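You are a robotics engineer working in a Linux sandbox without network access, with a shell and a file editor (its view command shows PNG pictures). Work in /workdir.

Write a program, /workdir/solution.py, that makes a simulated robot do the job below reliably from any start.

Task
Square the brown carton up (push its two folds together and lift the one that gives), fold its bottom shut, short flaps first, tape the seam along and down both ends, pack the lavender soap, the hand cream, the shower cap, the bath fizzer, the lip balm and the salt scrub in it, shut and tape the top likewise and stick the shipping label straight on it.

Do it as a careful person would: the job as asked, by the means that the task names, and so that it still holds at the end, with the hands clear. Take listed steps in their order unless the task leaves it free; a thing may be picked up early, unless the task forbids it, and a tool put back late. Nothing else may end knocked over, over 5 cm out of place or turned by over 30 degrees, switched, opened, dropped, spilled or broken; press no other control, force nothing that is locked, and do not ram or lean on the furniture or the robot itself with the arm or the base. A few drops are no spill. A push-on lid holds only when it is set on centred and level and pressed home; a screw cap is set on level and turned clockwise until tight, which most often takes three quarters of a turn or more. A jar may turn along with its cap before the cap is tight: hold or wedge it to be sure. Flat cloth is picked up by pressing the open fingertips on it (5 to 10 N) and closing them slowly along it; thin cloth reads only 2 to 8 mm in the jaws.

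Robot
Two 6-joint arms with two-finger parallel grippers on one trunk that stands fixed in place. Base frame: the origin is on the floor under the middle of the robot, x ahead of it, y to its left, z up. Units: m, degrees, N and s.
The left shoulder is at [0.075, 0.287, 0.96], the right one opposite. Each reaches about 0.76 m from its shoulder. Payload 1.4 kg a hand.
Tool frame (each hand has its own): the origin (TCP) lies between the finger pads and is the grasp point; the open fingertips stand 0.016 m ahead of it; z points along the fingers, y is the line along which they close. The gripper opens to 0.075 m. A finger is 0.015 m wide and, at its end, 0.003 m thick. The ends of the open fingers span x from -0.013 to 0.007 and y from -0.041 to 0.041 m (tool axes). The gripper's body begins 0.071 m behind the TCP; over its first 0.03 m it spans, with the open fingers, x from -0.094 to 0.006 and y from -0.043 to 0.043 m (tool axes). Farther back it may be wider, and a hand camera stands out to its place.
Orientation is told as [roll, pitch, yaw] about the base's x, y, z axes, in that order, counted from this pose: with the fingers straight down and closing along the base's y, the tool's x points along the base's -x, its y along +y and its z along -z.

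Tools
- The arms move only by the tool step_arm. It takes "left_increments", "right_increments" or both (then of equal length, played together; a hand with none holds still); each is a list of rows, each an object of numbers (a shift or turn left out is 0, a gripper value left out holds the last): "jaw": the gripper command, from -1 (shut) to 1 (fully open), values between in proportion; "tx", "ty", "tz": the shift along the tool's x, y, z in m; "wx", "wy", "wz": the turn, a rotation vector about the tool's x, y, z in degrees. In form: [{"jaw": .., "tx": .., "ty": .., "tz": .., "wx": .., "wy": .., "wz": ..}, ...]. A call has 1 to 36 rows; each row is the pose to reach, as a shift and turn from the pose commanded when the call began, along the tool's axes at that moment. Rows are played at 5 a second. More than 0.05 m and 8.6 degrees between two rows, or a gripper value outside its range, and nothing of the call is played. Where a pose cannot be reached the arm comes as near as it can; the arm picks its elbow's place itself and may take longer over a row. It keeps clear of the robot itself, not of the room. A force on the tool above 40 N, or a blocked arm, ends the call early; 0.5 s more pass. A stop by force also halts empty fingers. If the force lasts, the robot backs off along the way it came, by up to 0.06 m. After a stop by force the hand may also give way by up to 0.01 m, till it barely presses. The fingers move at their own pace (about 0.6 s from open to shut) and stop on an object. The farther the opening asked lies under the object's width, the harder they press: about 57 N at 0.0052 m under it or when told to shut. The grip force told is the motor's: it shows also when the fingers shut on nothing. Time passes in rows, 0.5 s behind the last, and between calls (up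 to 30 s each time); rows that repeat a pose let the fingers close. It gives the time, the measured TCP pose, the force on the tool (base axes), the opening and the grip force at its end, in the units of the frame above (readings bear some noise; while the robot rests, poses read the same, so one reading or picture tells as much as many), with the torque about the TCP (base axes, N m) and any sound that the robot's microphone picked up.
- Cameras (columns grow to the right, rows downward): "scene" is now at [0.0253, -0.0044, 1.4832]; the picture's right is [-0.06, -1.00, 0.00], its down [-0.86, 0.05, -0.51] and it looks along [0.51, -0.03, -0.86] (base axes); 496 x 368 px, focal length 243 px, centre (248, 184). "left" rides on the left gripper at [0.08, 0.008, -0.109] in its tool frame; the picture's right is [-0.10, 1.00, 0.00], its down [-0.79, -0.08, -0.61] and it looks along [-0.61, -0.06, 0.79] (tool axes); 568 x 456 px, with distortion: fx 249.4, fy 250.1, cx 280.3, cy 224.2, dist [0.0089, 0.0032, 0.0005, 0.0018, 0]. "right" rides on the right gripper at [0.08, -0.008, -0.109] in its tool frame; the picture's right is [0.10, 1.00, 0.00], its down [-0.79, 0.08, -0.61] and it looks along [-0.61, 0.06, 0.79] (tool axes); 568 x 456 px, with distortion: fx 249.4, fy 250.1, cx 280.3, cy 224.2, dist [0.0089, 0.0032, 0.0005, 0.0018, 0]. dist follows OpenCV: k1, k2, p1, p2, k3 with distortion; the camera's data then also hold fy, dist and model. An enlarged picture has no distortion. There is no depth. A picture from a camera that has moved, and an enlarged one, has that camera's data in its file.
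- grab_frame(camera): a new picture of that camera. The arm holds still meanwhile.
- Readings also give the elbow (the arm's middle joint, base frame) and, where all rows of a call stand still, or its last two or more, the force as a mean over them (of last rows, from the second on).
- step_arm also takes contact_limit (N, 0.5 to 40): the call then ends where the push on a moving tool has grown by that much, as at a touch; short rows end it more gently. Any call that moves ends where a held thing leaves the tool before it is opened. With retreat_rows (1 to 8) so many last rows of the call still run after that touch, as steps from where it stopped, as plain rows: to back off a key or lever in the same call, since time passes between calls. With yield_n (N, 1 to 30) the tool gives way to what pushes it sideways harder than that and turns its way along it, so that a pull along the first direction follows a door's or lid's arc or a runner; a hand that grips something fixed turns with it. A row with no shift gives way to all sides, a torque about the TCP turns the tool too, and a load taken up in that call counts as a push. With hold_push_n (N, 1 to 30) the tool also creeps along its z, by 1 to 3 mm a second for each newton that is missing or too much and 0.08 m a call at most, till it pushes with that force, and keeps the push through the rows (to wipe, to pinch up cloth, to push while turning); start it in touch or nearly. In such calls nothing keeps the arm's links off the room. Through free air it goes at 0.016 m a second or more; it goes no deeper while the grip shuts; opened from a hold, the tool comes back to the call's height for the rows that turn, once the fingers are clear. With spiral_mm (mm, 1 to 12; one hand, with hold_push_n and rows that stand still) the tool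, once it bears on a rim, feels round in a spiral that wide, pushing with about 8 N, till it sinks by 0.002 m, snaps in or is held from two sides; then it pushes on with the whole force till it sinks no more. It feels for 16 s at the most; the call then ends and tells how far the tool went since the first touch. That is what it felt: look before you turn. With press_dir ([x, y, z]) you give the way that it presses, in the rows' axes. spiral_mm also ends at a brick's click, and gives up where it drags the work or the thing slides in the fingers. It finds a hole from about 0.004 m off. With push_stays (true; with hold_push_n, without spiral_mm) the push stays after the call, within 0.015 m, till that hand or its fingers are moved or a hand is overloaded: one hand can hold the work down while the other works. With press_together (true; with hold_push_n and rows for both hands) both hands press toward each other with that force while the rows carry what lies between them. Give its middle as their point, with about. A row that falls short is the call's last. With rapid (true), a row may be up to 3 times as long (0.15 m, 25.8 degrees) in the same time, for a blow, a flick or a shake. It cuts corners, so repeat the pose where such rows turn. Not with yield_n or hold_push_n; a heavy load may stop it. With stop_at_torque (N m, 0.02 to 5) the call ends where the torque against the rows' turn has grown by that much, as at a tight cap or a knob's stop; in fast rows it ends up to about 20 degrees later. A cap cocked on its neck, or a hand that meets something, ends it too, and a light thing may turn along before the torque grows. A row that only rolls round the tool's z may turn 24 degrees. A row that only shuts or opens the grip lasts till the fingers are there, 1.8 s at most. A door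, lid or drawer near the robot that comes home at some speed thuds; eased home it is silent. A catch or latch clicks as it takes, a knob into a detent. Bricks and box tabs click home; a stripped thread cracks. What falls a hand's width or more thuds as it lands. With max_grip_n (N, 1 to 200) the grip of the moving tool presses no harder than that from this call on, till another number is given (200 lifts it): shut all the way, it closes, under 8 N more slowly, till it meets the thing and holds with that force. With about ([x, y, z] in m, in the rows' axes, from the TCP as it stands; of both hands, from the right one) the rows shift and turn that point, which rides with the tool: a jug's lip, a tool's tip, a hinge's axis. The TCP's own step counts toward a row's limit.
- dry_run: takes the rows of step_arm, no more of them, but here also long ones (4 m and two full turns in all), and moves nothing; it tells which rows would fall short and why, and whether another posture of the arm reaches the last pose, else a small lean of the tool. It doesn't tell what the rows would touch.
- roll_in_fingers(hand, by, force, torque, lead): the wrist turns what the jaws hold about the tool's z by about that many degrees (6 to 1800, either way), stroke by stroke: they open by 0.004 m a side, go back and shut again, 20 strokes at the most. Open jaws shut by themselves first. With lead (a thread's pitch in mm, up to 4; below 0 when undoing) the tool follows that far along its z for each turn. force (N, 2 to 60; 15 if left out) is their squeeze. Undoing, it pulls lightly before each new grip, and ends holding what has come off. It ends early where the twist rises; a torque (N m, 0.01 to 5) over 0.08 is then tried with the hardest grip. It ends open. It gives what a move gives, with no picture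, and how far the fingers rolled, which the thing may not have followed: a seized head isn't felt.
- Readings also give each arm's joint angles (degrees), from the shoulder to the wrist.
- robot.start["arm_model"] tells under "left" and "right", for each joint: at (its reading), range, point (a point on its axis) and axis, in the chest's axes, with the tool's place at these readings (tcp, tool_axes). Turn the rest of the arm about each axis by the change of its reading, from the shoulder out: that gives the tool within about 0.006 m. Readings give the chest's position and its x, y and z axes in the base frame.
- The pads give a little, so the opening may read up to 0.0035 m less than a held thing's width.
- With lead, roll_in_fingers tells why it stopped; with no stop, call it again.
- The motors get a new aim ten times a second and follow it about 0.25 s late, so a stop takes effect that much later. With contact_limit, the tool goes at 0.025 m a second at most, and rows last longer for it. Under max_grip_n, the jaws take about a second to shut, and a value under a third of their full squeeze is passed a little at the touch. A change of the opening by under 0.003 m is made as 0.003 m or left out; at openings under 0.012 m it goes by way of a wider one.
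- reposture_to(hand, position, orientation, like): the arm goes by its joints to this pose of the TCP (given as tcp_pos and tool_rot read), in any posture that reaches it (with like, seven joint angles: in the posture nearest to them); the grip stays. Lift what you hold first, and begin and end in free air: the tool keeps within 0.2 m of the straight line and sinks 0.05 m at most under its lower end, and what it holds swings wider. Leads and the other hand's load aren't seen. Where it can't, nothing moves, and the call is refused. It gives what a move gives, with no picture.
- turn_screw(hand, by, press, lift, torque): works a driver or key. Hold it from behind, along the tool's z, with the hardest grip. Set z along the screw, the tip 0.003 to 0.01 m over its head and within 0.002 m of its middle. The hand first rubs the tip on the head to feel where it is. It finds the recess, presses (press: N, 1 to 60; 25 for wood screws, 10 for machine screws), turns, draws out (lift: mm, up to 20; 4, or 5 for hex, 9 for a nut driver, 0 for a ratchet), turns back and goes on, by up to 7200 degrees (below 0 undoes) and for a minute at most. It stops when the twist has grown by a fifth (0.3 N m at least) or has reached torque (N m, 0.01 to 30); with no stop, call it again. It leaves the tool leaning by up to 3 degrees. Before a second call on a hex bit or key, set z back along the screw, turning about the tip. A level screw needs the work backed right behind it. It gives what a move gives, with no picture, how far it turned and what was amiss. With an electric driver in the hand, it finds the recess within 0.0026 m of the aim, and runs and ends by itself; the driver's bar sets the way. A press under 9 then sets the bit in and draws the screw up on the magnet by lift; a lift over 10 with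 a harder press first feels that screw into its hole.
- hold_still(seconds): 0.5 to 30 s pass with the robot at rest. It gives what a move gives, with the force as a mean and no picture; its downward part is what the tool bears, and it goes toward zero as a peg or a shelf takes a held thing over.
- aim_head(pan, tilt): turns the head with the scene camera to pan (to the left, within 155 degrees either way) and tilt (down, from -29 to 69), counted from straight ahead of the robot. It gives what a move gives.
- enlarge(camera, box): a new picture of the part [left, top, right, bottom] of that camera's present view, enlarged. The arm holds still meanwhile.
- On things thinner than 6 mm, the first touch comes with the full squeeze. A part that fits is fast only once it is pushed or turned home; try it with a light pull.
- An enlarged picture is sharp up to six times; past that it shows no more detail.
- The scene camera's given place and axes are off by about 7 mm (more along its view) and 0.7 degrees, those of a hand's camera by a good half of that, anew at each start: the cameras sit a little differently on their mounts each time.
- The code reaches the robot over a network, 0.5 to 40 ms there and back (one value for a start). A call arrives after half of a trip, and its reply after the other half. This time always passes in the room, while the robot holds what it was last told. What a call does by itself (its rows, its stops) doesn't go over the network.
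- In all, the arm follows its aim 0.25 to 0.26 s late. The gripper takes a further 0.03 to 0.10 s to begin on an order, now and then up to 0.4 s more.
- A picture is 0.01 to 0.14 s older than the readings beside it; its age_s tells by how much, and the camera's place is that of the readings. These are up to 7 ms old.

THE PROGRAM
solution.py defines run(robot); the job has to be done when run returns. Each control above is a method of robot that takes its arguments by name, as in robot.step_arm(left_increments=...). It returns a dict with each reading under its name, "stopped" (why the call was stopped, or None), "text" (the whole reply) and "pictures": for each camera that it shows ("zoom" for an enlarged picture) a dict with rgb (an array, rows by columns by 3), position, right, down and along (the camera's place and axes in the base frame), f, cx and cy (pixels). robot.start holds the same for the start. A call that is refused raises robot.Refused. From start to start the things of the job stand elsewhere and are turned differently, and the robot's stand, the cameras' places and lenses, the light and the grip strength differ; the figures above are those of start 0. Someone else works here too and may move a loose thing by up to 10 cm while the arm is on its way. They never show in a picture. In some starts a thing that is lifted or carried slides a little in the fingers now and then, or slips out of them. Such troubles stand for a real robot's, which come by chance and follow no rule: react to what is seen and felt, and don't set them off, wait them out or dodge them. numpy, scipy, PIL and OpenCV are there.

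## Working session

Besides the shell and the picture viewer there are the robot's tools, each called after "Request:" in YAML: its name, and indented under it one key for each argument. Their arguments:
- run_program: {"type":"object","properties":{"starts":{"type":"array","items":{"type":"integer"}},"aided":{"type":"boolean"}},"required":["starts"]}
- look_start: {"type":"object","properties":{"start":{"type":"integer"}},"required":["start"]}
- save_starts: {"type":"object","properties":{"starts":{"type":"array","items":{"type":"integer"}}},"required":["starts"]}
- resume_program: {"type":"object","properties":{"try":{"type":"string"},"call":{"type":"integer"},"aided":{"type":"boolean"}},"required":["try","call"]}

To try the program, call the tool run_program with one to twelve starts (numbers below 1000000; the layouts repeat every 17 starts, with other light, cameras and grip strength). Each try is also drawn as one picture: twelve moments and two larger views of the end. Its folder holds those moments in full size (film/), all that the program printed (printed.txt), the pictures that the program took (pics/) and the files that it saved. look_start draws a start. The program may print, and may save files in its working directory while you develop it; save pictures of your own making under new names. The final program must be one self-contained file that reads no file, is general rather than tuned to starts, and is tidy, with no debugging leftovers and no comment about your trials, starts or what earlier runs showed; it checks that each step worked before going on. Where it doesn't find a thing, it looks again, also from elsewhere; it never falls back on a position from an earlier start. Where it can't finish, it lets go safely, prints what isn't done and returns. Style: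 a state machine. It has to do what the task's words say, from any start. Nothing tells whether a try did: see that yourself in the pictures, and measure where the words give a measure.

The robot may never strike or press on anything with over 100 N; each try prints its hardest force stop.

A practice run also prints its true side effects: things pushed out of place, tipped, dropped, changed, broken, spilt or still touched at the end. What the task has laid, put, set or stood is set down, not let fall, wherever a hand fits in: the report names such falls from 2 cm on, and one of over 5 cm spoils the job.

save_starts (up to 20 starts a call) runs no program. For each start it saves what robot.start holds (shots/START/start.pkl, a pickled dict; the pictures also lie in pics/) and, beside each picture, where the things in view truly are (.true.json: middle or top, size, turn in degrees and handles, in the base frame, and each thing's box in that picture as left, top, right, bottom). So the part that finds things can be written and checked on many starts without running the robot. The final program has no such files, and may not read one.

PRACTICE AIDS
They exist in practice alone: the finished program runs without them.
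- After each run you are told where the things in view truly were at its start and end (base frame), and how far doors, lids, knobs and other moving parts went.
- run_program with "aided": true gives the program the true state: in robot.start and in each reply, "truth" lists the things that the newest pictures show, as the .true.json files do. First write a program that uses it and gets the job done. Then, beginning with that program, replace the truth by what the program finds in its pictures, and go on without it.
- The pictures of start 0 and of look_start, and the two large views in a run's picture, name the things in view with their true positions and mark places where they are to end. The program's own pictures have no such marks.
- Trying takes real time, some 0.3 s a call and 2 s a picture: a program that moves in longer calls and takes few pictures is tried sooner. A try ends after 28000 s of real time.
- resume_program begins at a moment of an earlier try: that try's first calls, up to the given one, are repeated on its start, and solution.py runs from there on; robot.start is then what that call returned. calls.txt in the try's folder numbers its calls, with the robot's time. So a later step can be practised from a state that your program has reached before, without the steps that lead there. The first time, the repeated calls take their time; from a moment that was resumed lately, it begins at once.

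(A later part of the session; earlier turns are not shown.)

```bash
cd /workdir/src; ls -la; wc -l *.py; cat mk.sh; cat ../last.sh; cat all.sh
```

```text
total 180
drwxr-xr-x  2 agent agent  4096 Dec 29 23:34 .
drwxr-xr-x 10 agent agent  4096 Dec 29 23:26 ..
-rw-r--r--  1 agent agent  6633 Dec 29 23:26 a_geo.py
-rwxr-xr-x  1 agent agent   379 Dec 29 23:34 all.sh
-rw-r--r--  1 agent agent  9125 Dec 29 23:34 b_plan.py
-rw-r--r--  1 agent agent  8830 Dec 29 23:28 c_arms.py
-rw-r--r--  1 agent agent  1104 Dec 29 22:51 d_carton.py
-rw-r--r--  1 agent agent  6863 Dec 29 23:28 dev_rig.py
-rw-r--r--  1 agent agent 14445 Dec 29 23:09 e_eyes.py
-rw-r--r--  1 agent agent  6666 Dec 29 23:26 f_fit.py
-rw-r--r--  1 agent agent  4558 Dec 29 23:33 fake.py
-rw-r--r--  1 agent agent  2515 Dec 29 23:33 g_shapes.py
-rw-r--r--  1 agent agent 10251 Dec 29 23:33 h_bench.py
-rw-r--r--  1 agent agent 11551 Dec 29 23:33 i_square.py
-rw-r--r--  1 agent agent  9577 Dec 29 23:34 j_flaps.py
-rw-r--r--  1 agent agent  6786 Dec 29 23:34 k_tape.py
-rw-r--r--  1 agent agent  4351 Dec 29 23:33 l_flip.py
-rw-r--r--  1 agent agent  4065 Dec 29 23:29 lib.py
-rw-r--r--  1 agent agent  4234 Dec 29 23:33 m_pack.py
-rwxr-xr-x  1 agent agent   155 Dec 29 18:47 mk.sh
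-rw-r--r--  1 agent agent  2889 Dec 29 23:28 n_label.py
-rw-r--r--  1 agent agent  6558 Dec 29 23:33 o_job.py
-rw-r--r--  1 agent agent   356 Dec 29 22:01 x1.py
-rw-r--r--  1 agent agent  1070 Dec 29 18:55 x2.py
   205 a_geo.py
   167 b_plan.py
   183 c_arms.py
    26 d_carton.py
    93 dev_rig.py
   239 e_eyes.py
   112 f_fit.py
    65 fake.py
    37 g_shapes.py
   207 h_bench.py
   198 i_square.py
   177 j_flaps.py
   142 k_tape.py
    78 l_flip.py
    56 lib.py
    81 m_pack.py
    60 n_label.py
   167 o_job.py
     4 x1.py
    15 x2.py
  2312 total
#!/bin/bash
cd /workdir/src; cat [a-z]_*.py dev_rig.py "$@" > /workdir/solution.py; python3 -c "import ast;ast.parse(open('/workdir/solution.py').read())"
#!/bin/bash
# usage: last.sh cols scale [skip] ; prints log + montage of program's pictures
cd /workdir; R=$(ls -d runs/* | sort -V | tail -1); echo $R; date; cat $R/log.txt
python3 mont.py pics/m.png ${1:-4} ${2:-1} $(ls $R/pics/*.png | grep -v '/000_' | tail -n +${3:-1} | head -${4:-100})
#!/bin/bash
cd /workdir/src; export OMP_NUM_THREADS=1 OPENBLAS_NUM_THREADS=1
(timeout 570 python3 fake.py ${1:-0,1,2,3,4,5,6,7} $3 > /tmp/a.txt 2>&1 &  timeout 570 python3 fake.py ${2:-8,9,10,11,12,13,14,15,16} $3 > /tmp/b.txt 2>&1; wait); cat /tmp/a.txt /tmp/b.txt | grep -v -E 'job is done|^Trouble' | sed -e 's/«[^»]*»//g' -e 's/ robot [0-9]*s cpu [0-9]*s//' | cut -c1-200
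```

```bash
cd /workdir/src; cat a_geo.py b_plan.py
```

```text
import cv2
import numpy as np
from scipy import sparse
from scipy.sparse.csgraph import connected_components
from scipy.spatial.transform import Rotation

# ---------------------------------------------------------------- geometry

X, Y, Z = np.eye(3)
DOWN = np.diag([-1.0, 1, -1])
TABLE = 0.74


class Trouble(Exception):
    """A step did not work."""


def V(*a):
    return np.array(a, float)


def unit(v):
    return np.asarray(v, float) / np.linalg.norm(v)


def sin(deg):
    return np.sin(np.radians(deg))


def cos(deg):
    return np.cos(np.radians(deg))


def wrap(deg, period=360):
    return (deg + period / 2) % period - period / 2


def heading(v):
    return np.degrees(np.arctan2(v[1], v[0]))


def turn(axis, deg):
    return Rotation.from_rotvec(unit(axis) * np.radians(deg)).as_matrix()


def spin(k, deg):
    """Turns about axis k by an angle or an array of angles."""
    R = np.zeros(np.shape(deg) + (3, 3))
    i, j = (k + 1) % 3, (k + 2) % 3
    R[..., k, k] = 1
    R[..., i, i] = R[..., j, j] = cos(deg)
    R[..., j, i], R[..., i, j] = sin(deg), -sin(deg)
    return R


def axes(z, x=None, y=None):
    z = unit(z)
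    x = np.cross(y, z) if x is None else x
    x = unit(x - z * np.dot(x, z))
    return np.column_stack([x, np.cross(z, x), z])


def pose(p=(0, 0, 0), R=np.eye(3)):
    T = np.eye(4)
    T[:3, :3], T[:3, 3] = R, p
    return T


def flat(x, y, yaw, z=TABLE):
    """A level frame, or an array of them."""
    x, y, yaw, z = np.broadcast_arrays(x, y, yaw, z)
    T = np.tile(np.eye(4), x.shape + (1, 1))
    T[..., :3, :3], T[..., :3, 3] = spin(2, yaw), np.stack([x, y, z], -1)
    return T


def spot_of(T):
    return V(T[0, 3], T[1, 3], heading(T[:3, 0]))


def inv(T):
    return pose(-T[:3, :3].T @ T[:3, 3], T[:3, :3].T)


def at(T, p):
    return np.asarray(p, float) @ T[:3, :3].T + T[:3, 3]


def shifted(T, d):
    return pose(T[:3, 3] + d, T[:3, :3])


def about(T, point, axis, deg):
    R = turn(axis, deg)
    return pose(point + R @ (T[:3, 3] - point), R @ T[:3, :3])


def rotvec(R):
    return Rotation.from_matrix(R).as_rotvec()


def gap(A, B):
    """Distance and angle between two poses."""
    return V(np.linalg.norm(A[:3, 3] - B[:3, 3]), np.degrees(np.linalg.norm(rotvec(A[:3, :3].T @ B[:3, :3]))))


def blend(A, B, s):
    R = Rotation.from_rotvec(rotvec(A[:3, :3].T @ B[:3, :3]) * s).as_matrix()
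    return pose(A[:3, 3] + s * (B[:3, 3] - A[:3, 3]), A[:3, :3] @ R)


def leaning(lean, pitch=0):
    """The axes of a tool that points down, to the left by lean and ahead by pitch."""
    return spin(0, lean) @ spin(1, -pitch) @ DOWN


def block(T, lo, hi):
    """A box given by two corners in the frame T."""
    return inv(T @ pose((V(*lo) + V(*hi)) / 2)), np.abs(V(*hi) - V(*lo)) / 2


# -------------------------------------------------------------- kinematics

HANDS = ('left', 'right')
SIDE = {'left': 1.0, 'right': -1.0}
OTHER = {'left': 'right', 'right': 'left'}
FLANGE = np.array([[0.0, 0, 1], [0, 1, 0], [-1, 0, 0]])
TOOL = V(0.044, 0, 0.1663)
TIP = V(0, 0, 0.016)
LIMITS = np.array([[-148, 173], [-88, 118], [2, 175], [-88, 88], [2, 178], [-118, 118.0]])
SHOULDER = {h: V(0.06, 0.3 * s, 0.96) for h, s in SIDE.items()}
SHIFT = {h: np.zeros(3) for h in HANDS}            # how far each arm's foot truly lies from that
ZERO = {h: np.zeros(6) for h in HANDS}             # and each joint from its reading; both are measured at the start
SERVO = np.radians(V(350, 330, 330, 17, 17, 10))   # N m per degree between a joint and its command
FLEX = V(0, 0.04, 0.04, 0.45, 0.85, 0.8)           # degrees per N m that the motors do not read


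def rpy(angles):
    return Rotation.from_euler('xyz', angles, degrees=True).as_matrix() @ DOWN


def tip(p, R, side=0.0):
    """The tool pose that has its fingertips, or the one at tool y = side, at p."""
    return pose(np.asarray(p, float) - R @ (TIP + Y * side), R)


def tip_of(T, side=0.0):
    return at(T, TIP + Y * side)


def links(h, Q):
    """For postures Q: the places of the joints from the shoulder out, and the axes of the link behind each."""
    s = SIDE[h]
    R1 = spin(2, -s * Q[..., 0])
    R2 = R1 @ spin(1, Q[..., 1])
    R3 = R2 @ spin(1, Q[..., 2] - 90)
    R4 = R3 @ spin(1, Q[..., 3])
    R5 = R4 @ spin(2, s * (Q[..., 4] - 90)) @ spin(0, -s * Q[..., 5]) @ FLANGE
    shoulder = SHOULDER[h] + SHIFT[h] + R1 @ V(0.02, 0, 0)
    elbow = shoulder + R2 @ V(0, 0, 0.264)
    wrist = elbow + R3 @ V(0.245, 0, 0.06)
    return (shoulder, elbow, wrist, wrist + R4 @ V(0.074, 0, 0)), (R2, R3, R4, R5)


def fk(h, q):
    p, R = links(h, q)
    return pose(p[3] + R[3] @ TOOL, R[3])


def ik(h, T):
    """The postures for tool poses, and the room that each leaves to the nearest limit (about in degrees)."""
    s, R = SIDE[h], T[..., :3, :3]
    w = T[..., :3, 3] - R @ TOOL - SHOULDER[h] - SHIFT[h]
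    swing = np.degrees(np.arctan2(w[..., 1], w[..., 0]))
    M = spin(2, -swing) @ R @ FLANGE.T
    yaw = np.degrees(np.arcsin(np.clip(M[..., 1, 0], -1, 1)))
    pitch = np.degrees(np.arctan2(-M[..., 2, 0], M[..., 0, 0]))
    roll = np.degrees(np.arctan2(-M[..., 1, 2], M[..., 1, 1]))
    out, up = np.hypot(w[..., 0], w[..., 1]) - 0.02 - 0.074 * cos(pitch), w[..., 2] + 0.074 * sin(pitch)
    d, a, b = np.hypot(out, up), 0.264, np.hypot(0.245, 0.06)
    q2 = np.degrees(np.arctan2(out, up) - np.arccos(np.clip((a * a + d * d - b * b) / (2 * a * d), -1, 1)))
    q3 = 180 + np.degrees(np.arctan2(0.06, 0.245) - np.arccos(np.clip((a * a + b * b - d * d) / (2 * a * b), -1, 1)))
    Q = np.stack([-s * swing, q2, q3, wrap(pitch - q2 - q3 + 90), 90 + s * yaw, -s * roll], -1)
    stretch, axis = a + b - d, np.hypot(w[..., 0], w[..., 1]) - 0.06
    turning = np.minimum(Q - ZERO[h] - LIMITS[:, 0], LIMITS[:, 1] + ZERO[h] - Q).min(-1)
    return Q, np.minimum(turning, 333 * np.minimum(stretch, axis))


def jacobian(h, q, point):
    """The motion of a point on the tool, and the tool's turn, for a radian of each joint."""
    s = SIDE[h]
    p, R = links(h, q)
    axis = np.array([-s * Z, R[0][:, 1], R[0][:, 1], R[0][:, 1], s * R[2][:, 2], -s * R[3][:, 2]])
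    origin = np.array([SHOULDER[h] + SHIFT[h], *p, p[3]])
    return np.r_[np.cross(axis, point - origin).T, axis.T]


def weight(h, q):
    """The torques of the arm's own weight on its joints."""
    (shoulder, elbow, wrist, flange), R = links(h, q)
    parts = [(1.0, (shoulder + elbow) / 2, 2), (0.9, (elbow + wrist) / 2, 3), (0.4, wrist, 3), (0.4, flange, 4),
             (0.8, flange + R[3] @ (TOOL + V(-0.032, 0, -0.092)), 6)]
    return sum(-9.81 * mass * jacobian(h, q, p)[2] * (np.arange(6) < n) for mass, p, n in parts)


# ---------------------------------------------------------------- planning

FIXED = [block(pose(), (-0.08, -0.425, 0.85), (0.157, 0.425, 0.895)), block(pose(), (-0.075, -0.035, 0.89), (0, 0.035, 1.6)),
         block(pose(), (-0.08, -0.07, 1.4), (0.08, 0.07, 1.6)), block(pose(), (0.1, -1, 0.6), (1.2, 1, TABLE))]
POSTURES = np.array([turn(spin(2, way) @ X, lean) @ spin(2, roll) @ DOWN for lean in range(0, 71, 10)
                     for way in np.linspace(0, 360, max(1, int(36 * sin(lean))), endpoint=False) for roll in range(0, 360, 15)])


def hand_balls(width, tips=True):
    """Balls (x, y, z, radius in the tool frame) that stand for a gripper, with or without its fingertips."""
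    finger = ((0.0145, -0.008, 0.0015), (0.003, -0.014, 0.003), (-0.01, -0.022, 0.0045), (-0.03, -0.048, 0.0075),
              (-0.045, -0.074, 0.01), (-0.06, -0.1, 0.012))
    out = [(x, s * (width / 2 + r), z, r) for s in (-1, 1) for z, back, r in finger[0 if tips else 2:]
           for x in np.linspace(back + r, 0.006 - r, 2 + int(-back / 0.03))]
    out += [(x, y, -0.081, 0.011) for x in np.linspace(-0.084, -0.004, 4) for y in (-0.033, 0, 0.033)]
    out += [(-0.044, 0, z, 0.036) for z in (-0.115, -0.14)]
    return np.array(out + [(0.088, 0, -0.12, 0.02)] + [(x, 0, -0.13, 0.01) for x in (0.005, 0.03, 0.055)])


def balls(h, Q, hand):
    """Centres (postures x balls x 3) and radii of the balls that stand for an arm."""
    (shoulder, elbow, wrist, flange), R = links(h, np.atleast_2d(Q))
    root = elbow + R[1] @ V(0.05, 0, 0.06)
    arm = [shoulder + (elbow - shoulder) * k for k in (0.5, 0.75, 1)] + [root + (wrist - root) * k for k in np.linspace(0, 1, 6)]
    arm += [flange + R[2] @ (Z * z) for z in (0, 0.04, 0.07)]
    tool = flange[:, None] + (hand[:, :3] + TOOL) @ R[3].transpose(0, 2, 1)
    return np.concatenate([np.stack(arm, 1), tool], 1), np.r_[0.05, 0.05, 0.06, [0.04] * 5, 0.047, [0.04] * 3, hand[:, 3]]


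def swept(h, poses, hand):
    """The balls of an arm at all of the tool's poses."""
    P, r = balls(h, ik(h, np.array(poses))[0], hand)
    return np.concatenate(P), np.tile(r, len(P))


def clearance(P, r, blocks, other=None):
    """The least distance, up to 6 cm, of each posture's balls from the boxes and from the balls of the other arm."""
    best, lo, hi = np.full(len(P), 0.06), P.min(0), P.max(0)
    for Ti, half in blocks:
        near = np.all(np.abs(at(Ti, (lo + hi) / 2)) - (hi - lo) / 2 @ np.abs(Ti[:3, :3]).T - half < r[:, None] + 0.06, 1)
        if near.any():
            x, y, z = np.moveaxis(np.abs(at(Ti, P[:, near])) - half, -1, 0)
            outside = np.sqrt(np.maximum(x, 0) ** 2 + np.maximum(y, 0) ** 2 + np.maximum(z, 0) ** 2)
            best = np.minimum(best, (outside + np.minimum(np.maximum(x, np.maximum(y, z)), 0) - r[near]).min(1))
    if other is not None:
        O, radius = other
        d = np.sqrt(np.maximum((P * P).sum(-1)[..., None] + (O * O).sum(-1) - 2 * P @ O.T, 0))
        best = np.minimum(best, (d - r[:, None] - radius).min((1, 2)))
    return best


def lack(value, wanted):
    return np.maximum(0, 1 - value / wanted) ** 2


def route(h, start, goal, hand, blocks, other, margin=0.025):
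    """Postures from start to goal that keep the margin, or as much of it as the two ends allow."""
    scale, rng = V(1.5, 1.5, 1.2, 0.7, 0.6, 0.4), np.random.default_rng(0)

    def free(Q):
        return clearance(*balls(h, Q, hand), blocks, other)

    def clear(a, b):
        Q = a + (b - a) * np.linspace(0, 1, 2 + int(np.abs((b - a) * scale).max() / 3))[:, None]
        near_ends = [c + 0.0005 * np.linalg.norm((Q - q) * scale, axis=1) for c, q in zip(ends, (start, goal))]
        return np.all(free(Q) >= np.minimum(margin, np.minimum(*near_ends)))

    ends = np.minimum(free([start, goal]) - 0.002, margin)
    if clear(start, goal):
        return [start, goal]
    trees = [[start]], [[goal]]
    for k in range(2000):
        q = start + (goal - start) * rng.uniform(-0.1, 1.1) + rng.normal(size=6) * (6 + k * 0.04) / scale
        q = np.clip(q, LIMITS[:, 0] + 6, LIMITS[:, 1] - 6)
        if free(q)[0] < margin:
            continue
        near = [min(tree, key=lambda way: np.linalg.norm((way[-1] - q) * scale) + 10 * len(way)) for tree in trees]
        linked = [clear(way[-1], q) for way in near]
        if all(linked):
            way, out, i = near[0] + [q] + near[1][::-1], [start], 0
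            while i < len(way) - 1:
                i = next(j for j in range(len(way) - 1, i, -1) if j == i + 1 or clear(way[i], way[j]))
                out.append(way[i])
            return out
        for tree, way, ok in zip(trees, near, linked):
            if ok:
                tree.append(way + [q])
    raise Trouble(f'there is no free way for the {h} arm')


def trace(g, h, points, scenes, other=None, width=0.0, cost_of=None):
    """Tool poses that take the fingertips through the points with reach and clearance to spare, turning little on the way."""
    R, blocks, stages = POSTURES, FIXED + g.boxes(g.carton), []
    quat = Rotation.from_matrix(R).as_quat()
    for k, p in enumerate(points):
        T, hand = np.tile(np.eye(4), (len(R), 1, 1)), hand_balls(np.broadcast_to(width, len(points))[k], tips=False)
        T[:, :3, :3], T[:, :3, 3] = R, p - R @ TIP
        Q, room = ik(h, T)
        ok = np.flatnonzero(room > min(2, room.max() - 3))
        cost = 2 * lack(room[ok], 20) + (0 if cost_of is None else cost_of(k, R[ok]))
        clear = clearance(*balls(h, Q[ok], hand), blocks + scenes[k % len(scenes)])
        cost += 2 * lack(clear, 0.015)
        keep = np.argsort(cost)[:400]
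        ok, cost, clear, back = ok[keep], cost[keep], clear[keep], None
        if other is not None:
            apart = clearance(*balls(h, Q[ok], hand), [], other)
            cost += 3 * lack(apart, 0.035)
            clear = np.minimum(clear, apart)  # dev
        if stages:
            move = np.degrees(2 * np.arccos(np.minimum(1, np.abs(quat[ok] @ quat[stages[-1][0]].T))))
            total = stages[-1][1] + move / 60 + 0.3 * (move / 20) ** 2
            back, cost = total.argmin(1), cost + total.min(1)
        stages.append((ok, cost, back, T[ok], room[ok], clear))
    i, out = stages[-1][1].argmin(), []
    notes = []  # dev
    for _, _, back, T, room, clear in stages[::-1]:
        out.append(T[i])
        notes.append(f'{room[i]:.0f}/{clear[i] * 1000:.0f}')  # dev
        i = i if back is None else back[i]
    log('   trace', h, round(stages[-1][1].min(), 1), *notes[::-1])  # dev
    return out[::-1]


def merits(g, h, options, scenes=((),), width=0.0, other=None, cost=0.0, hand=None, but=None):
    """For paths (options x steps x poses): how much reach and clearance they have to spare, less their cost; from 1 on it is ample.

    The thing that is worked on, the carton unless it is given as but, counts only by the boxes in scenes, for each step."""
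    Q, room = ik(h, np.asarray(options))
    room, hand = room.min(1), hand_balls(width, tips=False) if hand is None else hand
    ok = np.argsort(np.broadcast_to(cost, len(room)) - np.minimum(room, 20) / 15)[:400]
    clear, apart, blocks = np.full(len(room), -1.0), np.full(len(room), 0.06), FIXED + g.boxes(but or g.carton)
    steps = [balls(h, Q[ok, k], hand) for k in range(Q.shape[1])]
    clear[ok] = np.min([clearance(*b, blocks + list(scenes[k % len(scenes)])) for k, b in enumerate(steps)], 0)
    apart[ok] = np.min([clearance(*b, [], other) for b in steps], 0)
    spare = np.array([room / 15, clear / 0.01, apart / 0.03])
    g.spared = room, clear, apart  # dev
    return np.minimum(spare.min(0), 1) + 0.1 * np.minimum(spare, 2).sum(0) - 0.3 - cost


def choose(g, h, options, *args, **more):
    i = int(merits(g, h, options, *args, **more).argmax())
    log('   choose', sys._getframe(1).f_code.co_name, h, i, 'room %.0f clear %.0f apart %.0f' % tuple(v[i] * k for v, k in zip(g.spared, (1, 1000, 1000))))  # dev
    return i


def crowding(g, thing, F, body, tools, margin=0.03, overhang=0):
    """For level frames F of a thing: how much its body's points lack clearance and table, and its tool poses reach and clearance.

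    Each of the tools is a hand, the poses of which it needs any one, and the hand's balls."""
    blocks, P = g.boxes(thing), body @ F[:, :3, :3].transpose(0, 2, 1) + F[:, None, :3, 3]
    cost = 3 * lack(clearance(P, np.zeros(len(body)), blocks), margin) + 3 * lack(g.inside_table(P).min(1) + overhang, 0.02)
    for h, options, hand in tools:
        Q, room = ik(h, (F[:, None] @ np.array(options)).reshape(-1, 4, 4))
        cost += (lack(room, 20) + lack(clearance(*balls(h, Q, hand), FIXED[:3] + blocks), 0.02)).reshape(len(F), -1).min(1)
    return cost


def cheapest(cost, near, spread):
    """The row of numbers with the least cost, and that cost; rows are drawn ever closer round the best so far."""
    rng, best = np.random.default_rng(0), V(*near)
    for share in (1, 0.6, 0.35, 0.2, 0.1):
        rows = np.r_[[best], best + share * V(*spread) * rng.normal(size=(100, len(best)))]
        costs = cost(rows)
        best = rows[costs.argmin()]
    return best, costs.min()
```

```bash
cd /workdir/src; cat c_arms.py
```

```text
# -------------------------------------------------------------------- arms

class Load:
    """What a hand holds, in its tool frame: balls that stand for it, its mass and middle, and the point that does the work."""

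    def __init__(self, balls=np.zeros((0, 4)), mass=0.0, middle=TIP, point=TIP):
        self.balls, self.mass, self.middle, self.point, self.thing, self.home = balls, mass, middle, point, None, None


EMPTY = Load()


class Arms:
    """The two arms, addressed by where the tools truly are.

    The joints are soft, so each command is the aim plus a bias that is learnt from the readings
    as the arm goes, plus the lead that it takes to push with a wanted force."""

    def __init__(self, robot):
        self.robot, self.last = robot, robot.start
        self.bias = {h: np.zeros(6) for h in HANDS}
        self.push = {h: np.zeros(3) for h in HANDS}
        self.drag = {h: np.zeros(3) for h in HANDS}
        self.load = dict.fromkeys(HANDS, EMPTY)
        self.sent = {h: self.read(h) for h in HANDS}
        self.aim = {h: self.tcp(h) for h in HANDS}

    def boxes(self, *but):
        """What there is to keep clear of."""
        return []

    def correct(self, h, shift, zero):
        self.sent[h] = shifted(self.sent[h], shift)
        SHIFT[h] += shift
        ZERO[h] += zero
        self.relax(h)

    def call(self, name, **args):
        reply = getattr(self.robot, name)(**args)
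        if 'left_tcp_pos' in reply:
            self.last = reply
        return reply

    def read(self, h):
        return pose(self.last[h + '_tcp_pos'] + SHIFT[h], rpy(self.last[h + '_tool_rot']))

    def width(self, h):
        return self.last[h + '_width']

    def strain(self, h):
        """The torques with which the motors press toward their command."""
        return SERVO * (ik(h, self.sent[h])[0] - ik(h, self.read(h))[0])

    def joints(self, h):
        q = ik(h, self.read(h))[0]
        return q + ZERO[h] + FLEX * (weight(h, q) - self.strain(h))

    def tcp(self, h):
        return fk(h, self.joints(h))

    def force(self, h):
        """The force with which the tool pushes on its work."""
        return -np.array(self.last[h + '_force']) - 9.81 * self.load[h].mass * Z

    def body(self, h):
        P, r = balls(h, self.joints(h), np.r_[hand_balls(self.width(h)), self.load[h].balls])
        return P[0], r

    def command(self, h, T):
        q, load = ik(h, T)[0], self.load[h]
        torque = jacobian(h, q, at(T, load.point))[:3].T @ (self.push[h] + self.drag[h]) + 9.81 * load.mass * jacobian(h, q, at(T, load.middle))[2]
        lead = torque * (1 / SERVO + FLEX)
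        return fk(h, q - ZERO[h] - FLEX * weight(h, q) + self.bias[h] + lead)

    def move(self, paths, v=0.2, w=40, rest=0, width=None, **options):
        """Takes each hand through its list of poses, together; tells whether a touch ended it early."""
        paths = {h: P if isinstance(P, list) else [P] for h, P in paths.items()}
        rows = {h: [(self.sent[h], self.aim[h])] for h in paths}
        for k in range(max(map(len, paths.values()))):
            goal = {h: P[min(k, len(P) - 1)] for h, P in paths.items()}
            ends = {h: (rows[h][-1], (self.command(h, T), T)) for h, T in goal.items()}
            n = max(1, int(np.ceil(max(max(gap(a[0], b[0]) * 5 / (v, w)) for a, b in ends.values()) - 0.01)))
            for h, (a, b) in ends.items():
                rows[h] += [(blend(a[0], b[0], i / n), blend(a[1], b[1], i / n)) for i in range(1, n + 1)]
        rows = {h: R[1:] + R[-1:] * rest for h, R in rows.items()}
        return any(self.send({h: R[k:k + 36] for h, R in rows.items()}, width or {}, options)
                   for k in range(0, max(map(len, rows.values())), 36))

    def send(self, rows, width, options):
        args, before = {}, {h: (self.sent[h], self.aim[h]) for h in rows}
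        for h, R in rows.items():
            steps = [inv(self.sent[h]) @ T for T, _ in R]
            values = [map(float, (*D[:3, 3], *np.degrees(rotvec(D[:3, :3])))) for D in steps]
            jaw = {'jaw': float(np.clip(width[h] / 0.0375 - 1, -1, 1))} if h in width else {}
            args[h + '_increments'] = [dict(zip(('tx', 'ty', 'tz', 'wx', 'wy', 'wz'), row), **jaw) for row in values]
        reply = self.call('step_arm', **args, **options)
        stopped = reply['stopped'] or ''
        for h, R in rows.items():
            self.sent[h], self.aim[h] = R[-1]
            if "row's line" in stopped:
                line = [(blend(a[0], b[0], s), blend(a[1], b[1], s)) for a, b in zip([before[h]] + R, R) for s in np.linspace(0, 1, 11)]
                self.sent[h], self.aim[h] = min(line, key=lambda p: np.hypot(*(gap(p[0], self.read(h)) * (1, 0.002))))
            elif stopped or (h + ' hand out of reach' in reply['text'] and any(gap(self.sent[h], self.read(h)) > (0.005, 2))):
                self.sent[h] = self.read(h)
                self.relax(h)
        if stopped and "row's line" not in stopped:
            raise Trouble(stopped)
        if 'would meet' in reply['text']:
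            raise Trouble('an arm is in the way of the other')
        return bool(stopped)

    def error(self, h):
        return at(self.aim[h], self.load[h].point) - at(self.tcp(h), self.load[h].point)

    def learn(self, h, most, gain=0.7):
        """Adds to the bias what the tool is off its aim, or off its force along a wanted push; most (N) bounds it."""
        T, wanted = self.tcp(h), np.linalg.norm(self.push[h])
        J = jacobian(h, self.joints(h), at(T, self.load[h].point))
        error = np.r_[self.error(h), rotvec(self.aim[h][:3, :3] @ T[:3, :3].T)]
        n = self.push[h] / max(wanted, 1e-9)
        error[:3] -= n * (n @ error[:3])
        step = np.degrees(np.linalg.lstsq(J, error, rcond=0.01)[0]) + J[:3].T @ n * (wanted - n @ self.force(h)) / SERVO
        bound = (V(2, 2, 2, 0.3, 0.3, 0.2) + most * V(0.45, 0.45, 0.4, 0.24, 0.17, 0.08)) / SERVO + (wanted > 0) * V(2, 2, 2, 0, 0, 0)
        self.bias[h] = np.clip(self.bias[h] + gain * step, -bound, bound)

    def follow(self, paths, hold=(), most=12, v=0.08, w=30, **options):
        """Like move, but pose by pose, learning the bias on the way; the hands in hold keep their place."""
        paths = {h: P if isinstance(P, list) else [P] for h, P in paths.items()}
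        for k in range(max(map(len, paths.values()))):
            goal = {h: self.aim[h] for h in hold} | {h: P[min(k, len(P) - 1)] for h, P in paths.items()}
            self.move(goal, v, w, **options)
            for h in goal:
                self.learn(h, most)

    def settle(self, *hands, near=0.0012, most=6):
        for _ in range(4):
            if all(np.linalg.norm(self.error(h)) < near for h in hands):
                return
            for h in hands:
                self.learn(h, most)
            self.move({h: self.aim[h] for h in hands})

    def forget(self, h):
        self.bias[h], self.push[h], self.drag[h] = np.zeros(6), np.zeros(3), np.zeros(3)

    def relax(self, *hands):
        """Stops pushing: the tools are to stay where they are."""
        for h in hands:
            self.aim[h] = self.tcp(h)
            self.forget(h)

    def grip(self, h, width, rows=4, **options):
        self.move({h: self.aim[h]}, rest=rows - 1, width={h: width}, **options)

    def touch(self, h, way, force=3):
        return self.move({h: shifted(self.aim[h], way)}, v=0.02, contact_limit=force)

    def travel(self, h, goal, blocks=(), width=None):
        """Takes a hand through free air to a pose, round the boxes and the other arm."""
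        q, room = ik(h, goal)
        if room < 0:
            raise Trouble(f'a pose is out of reach of the {h} arm')
        hand = np.r_[hand_balls(max(self.width(h), width or 0)), self.load[h].balls]
        way = route(h, ik(h, self.aim[h])[0], q, hand, FIXED + self.boxes() + list(blocks), self.body(OTHER[h]))
        self.swing({h: way}, width=None if width is None else {h: width})

    def swing(self, ways, **options):
        """Takes arms by their joints through lists of postures, together."""
        paths, shares = {h: [] for h in ways}, np.linspace(0, 1, 11)
        for k in range(1, min(map(len, ways.values()))):
            fine = [[fk(h, Q[k - 1] + (Q[k] - Q[k - 1]) * s) for s in shares] for h, Q in ways.items()]
            n = max(1, int(np.ceil(10 * max(max(gap(A, B) * 5 / (0.21, 38)) for F in fine for A, B in zip(F, F[1:])))))
            for h, Q in ways.items():
                paths[h] += [fk(h, Q[k - 1] + (Q[k] - Q[k - 1]) * i / n) for i in range(1, n + 1)]
        for h in ways:
            self.forget(h)
        self.move(paths, v=0.245, w=42.5, **options)


PARK = {h: pose([0.1, 0.62 * s, 1.0], rpy([0, 0, 60 * s])) for h, s in SIDE.items()}
ASIDE = {h: pose([0.3, 0.33 * s, 1.0], DOWN) for h, s in SIDE.items()}
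```

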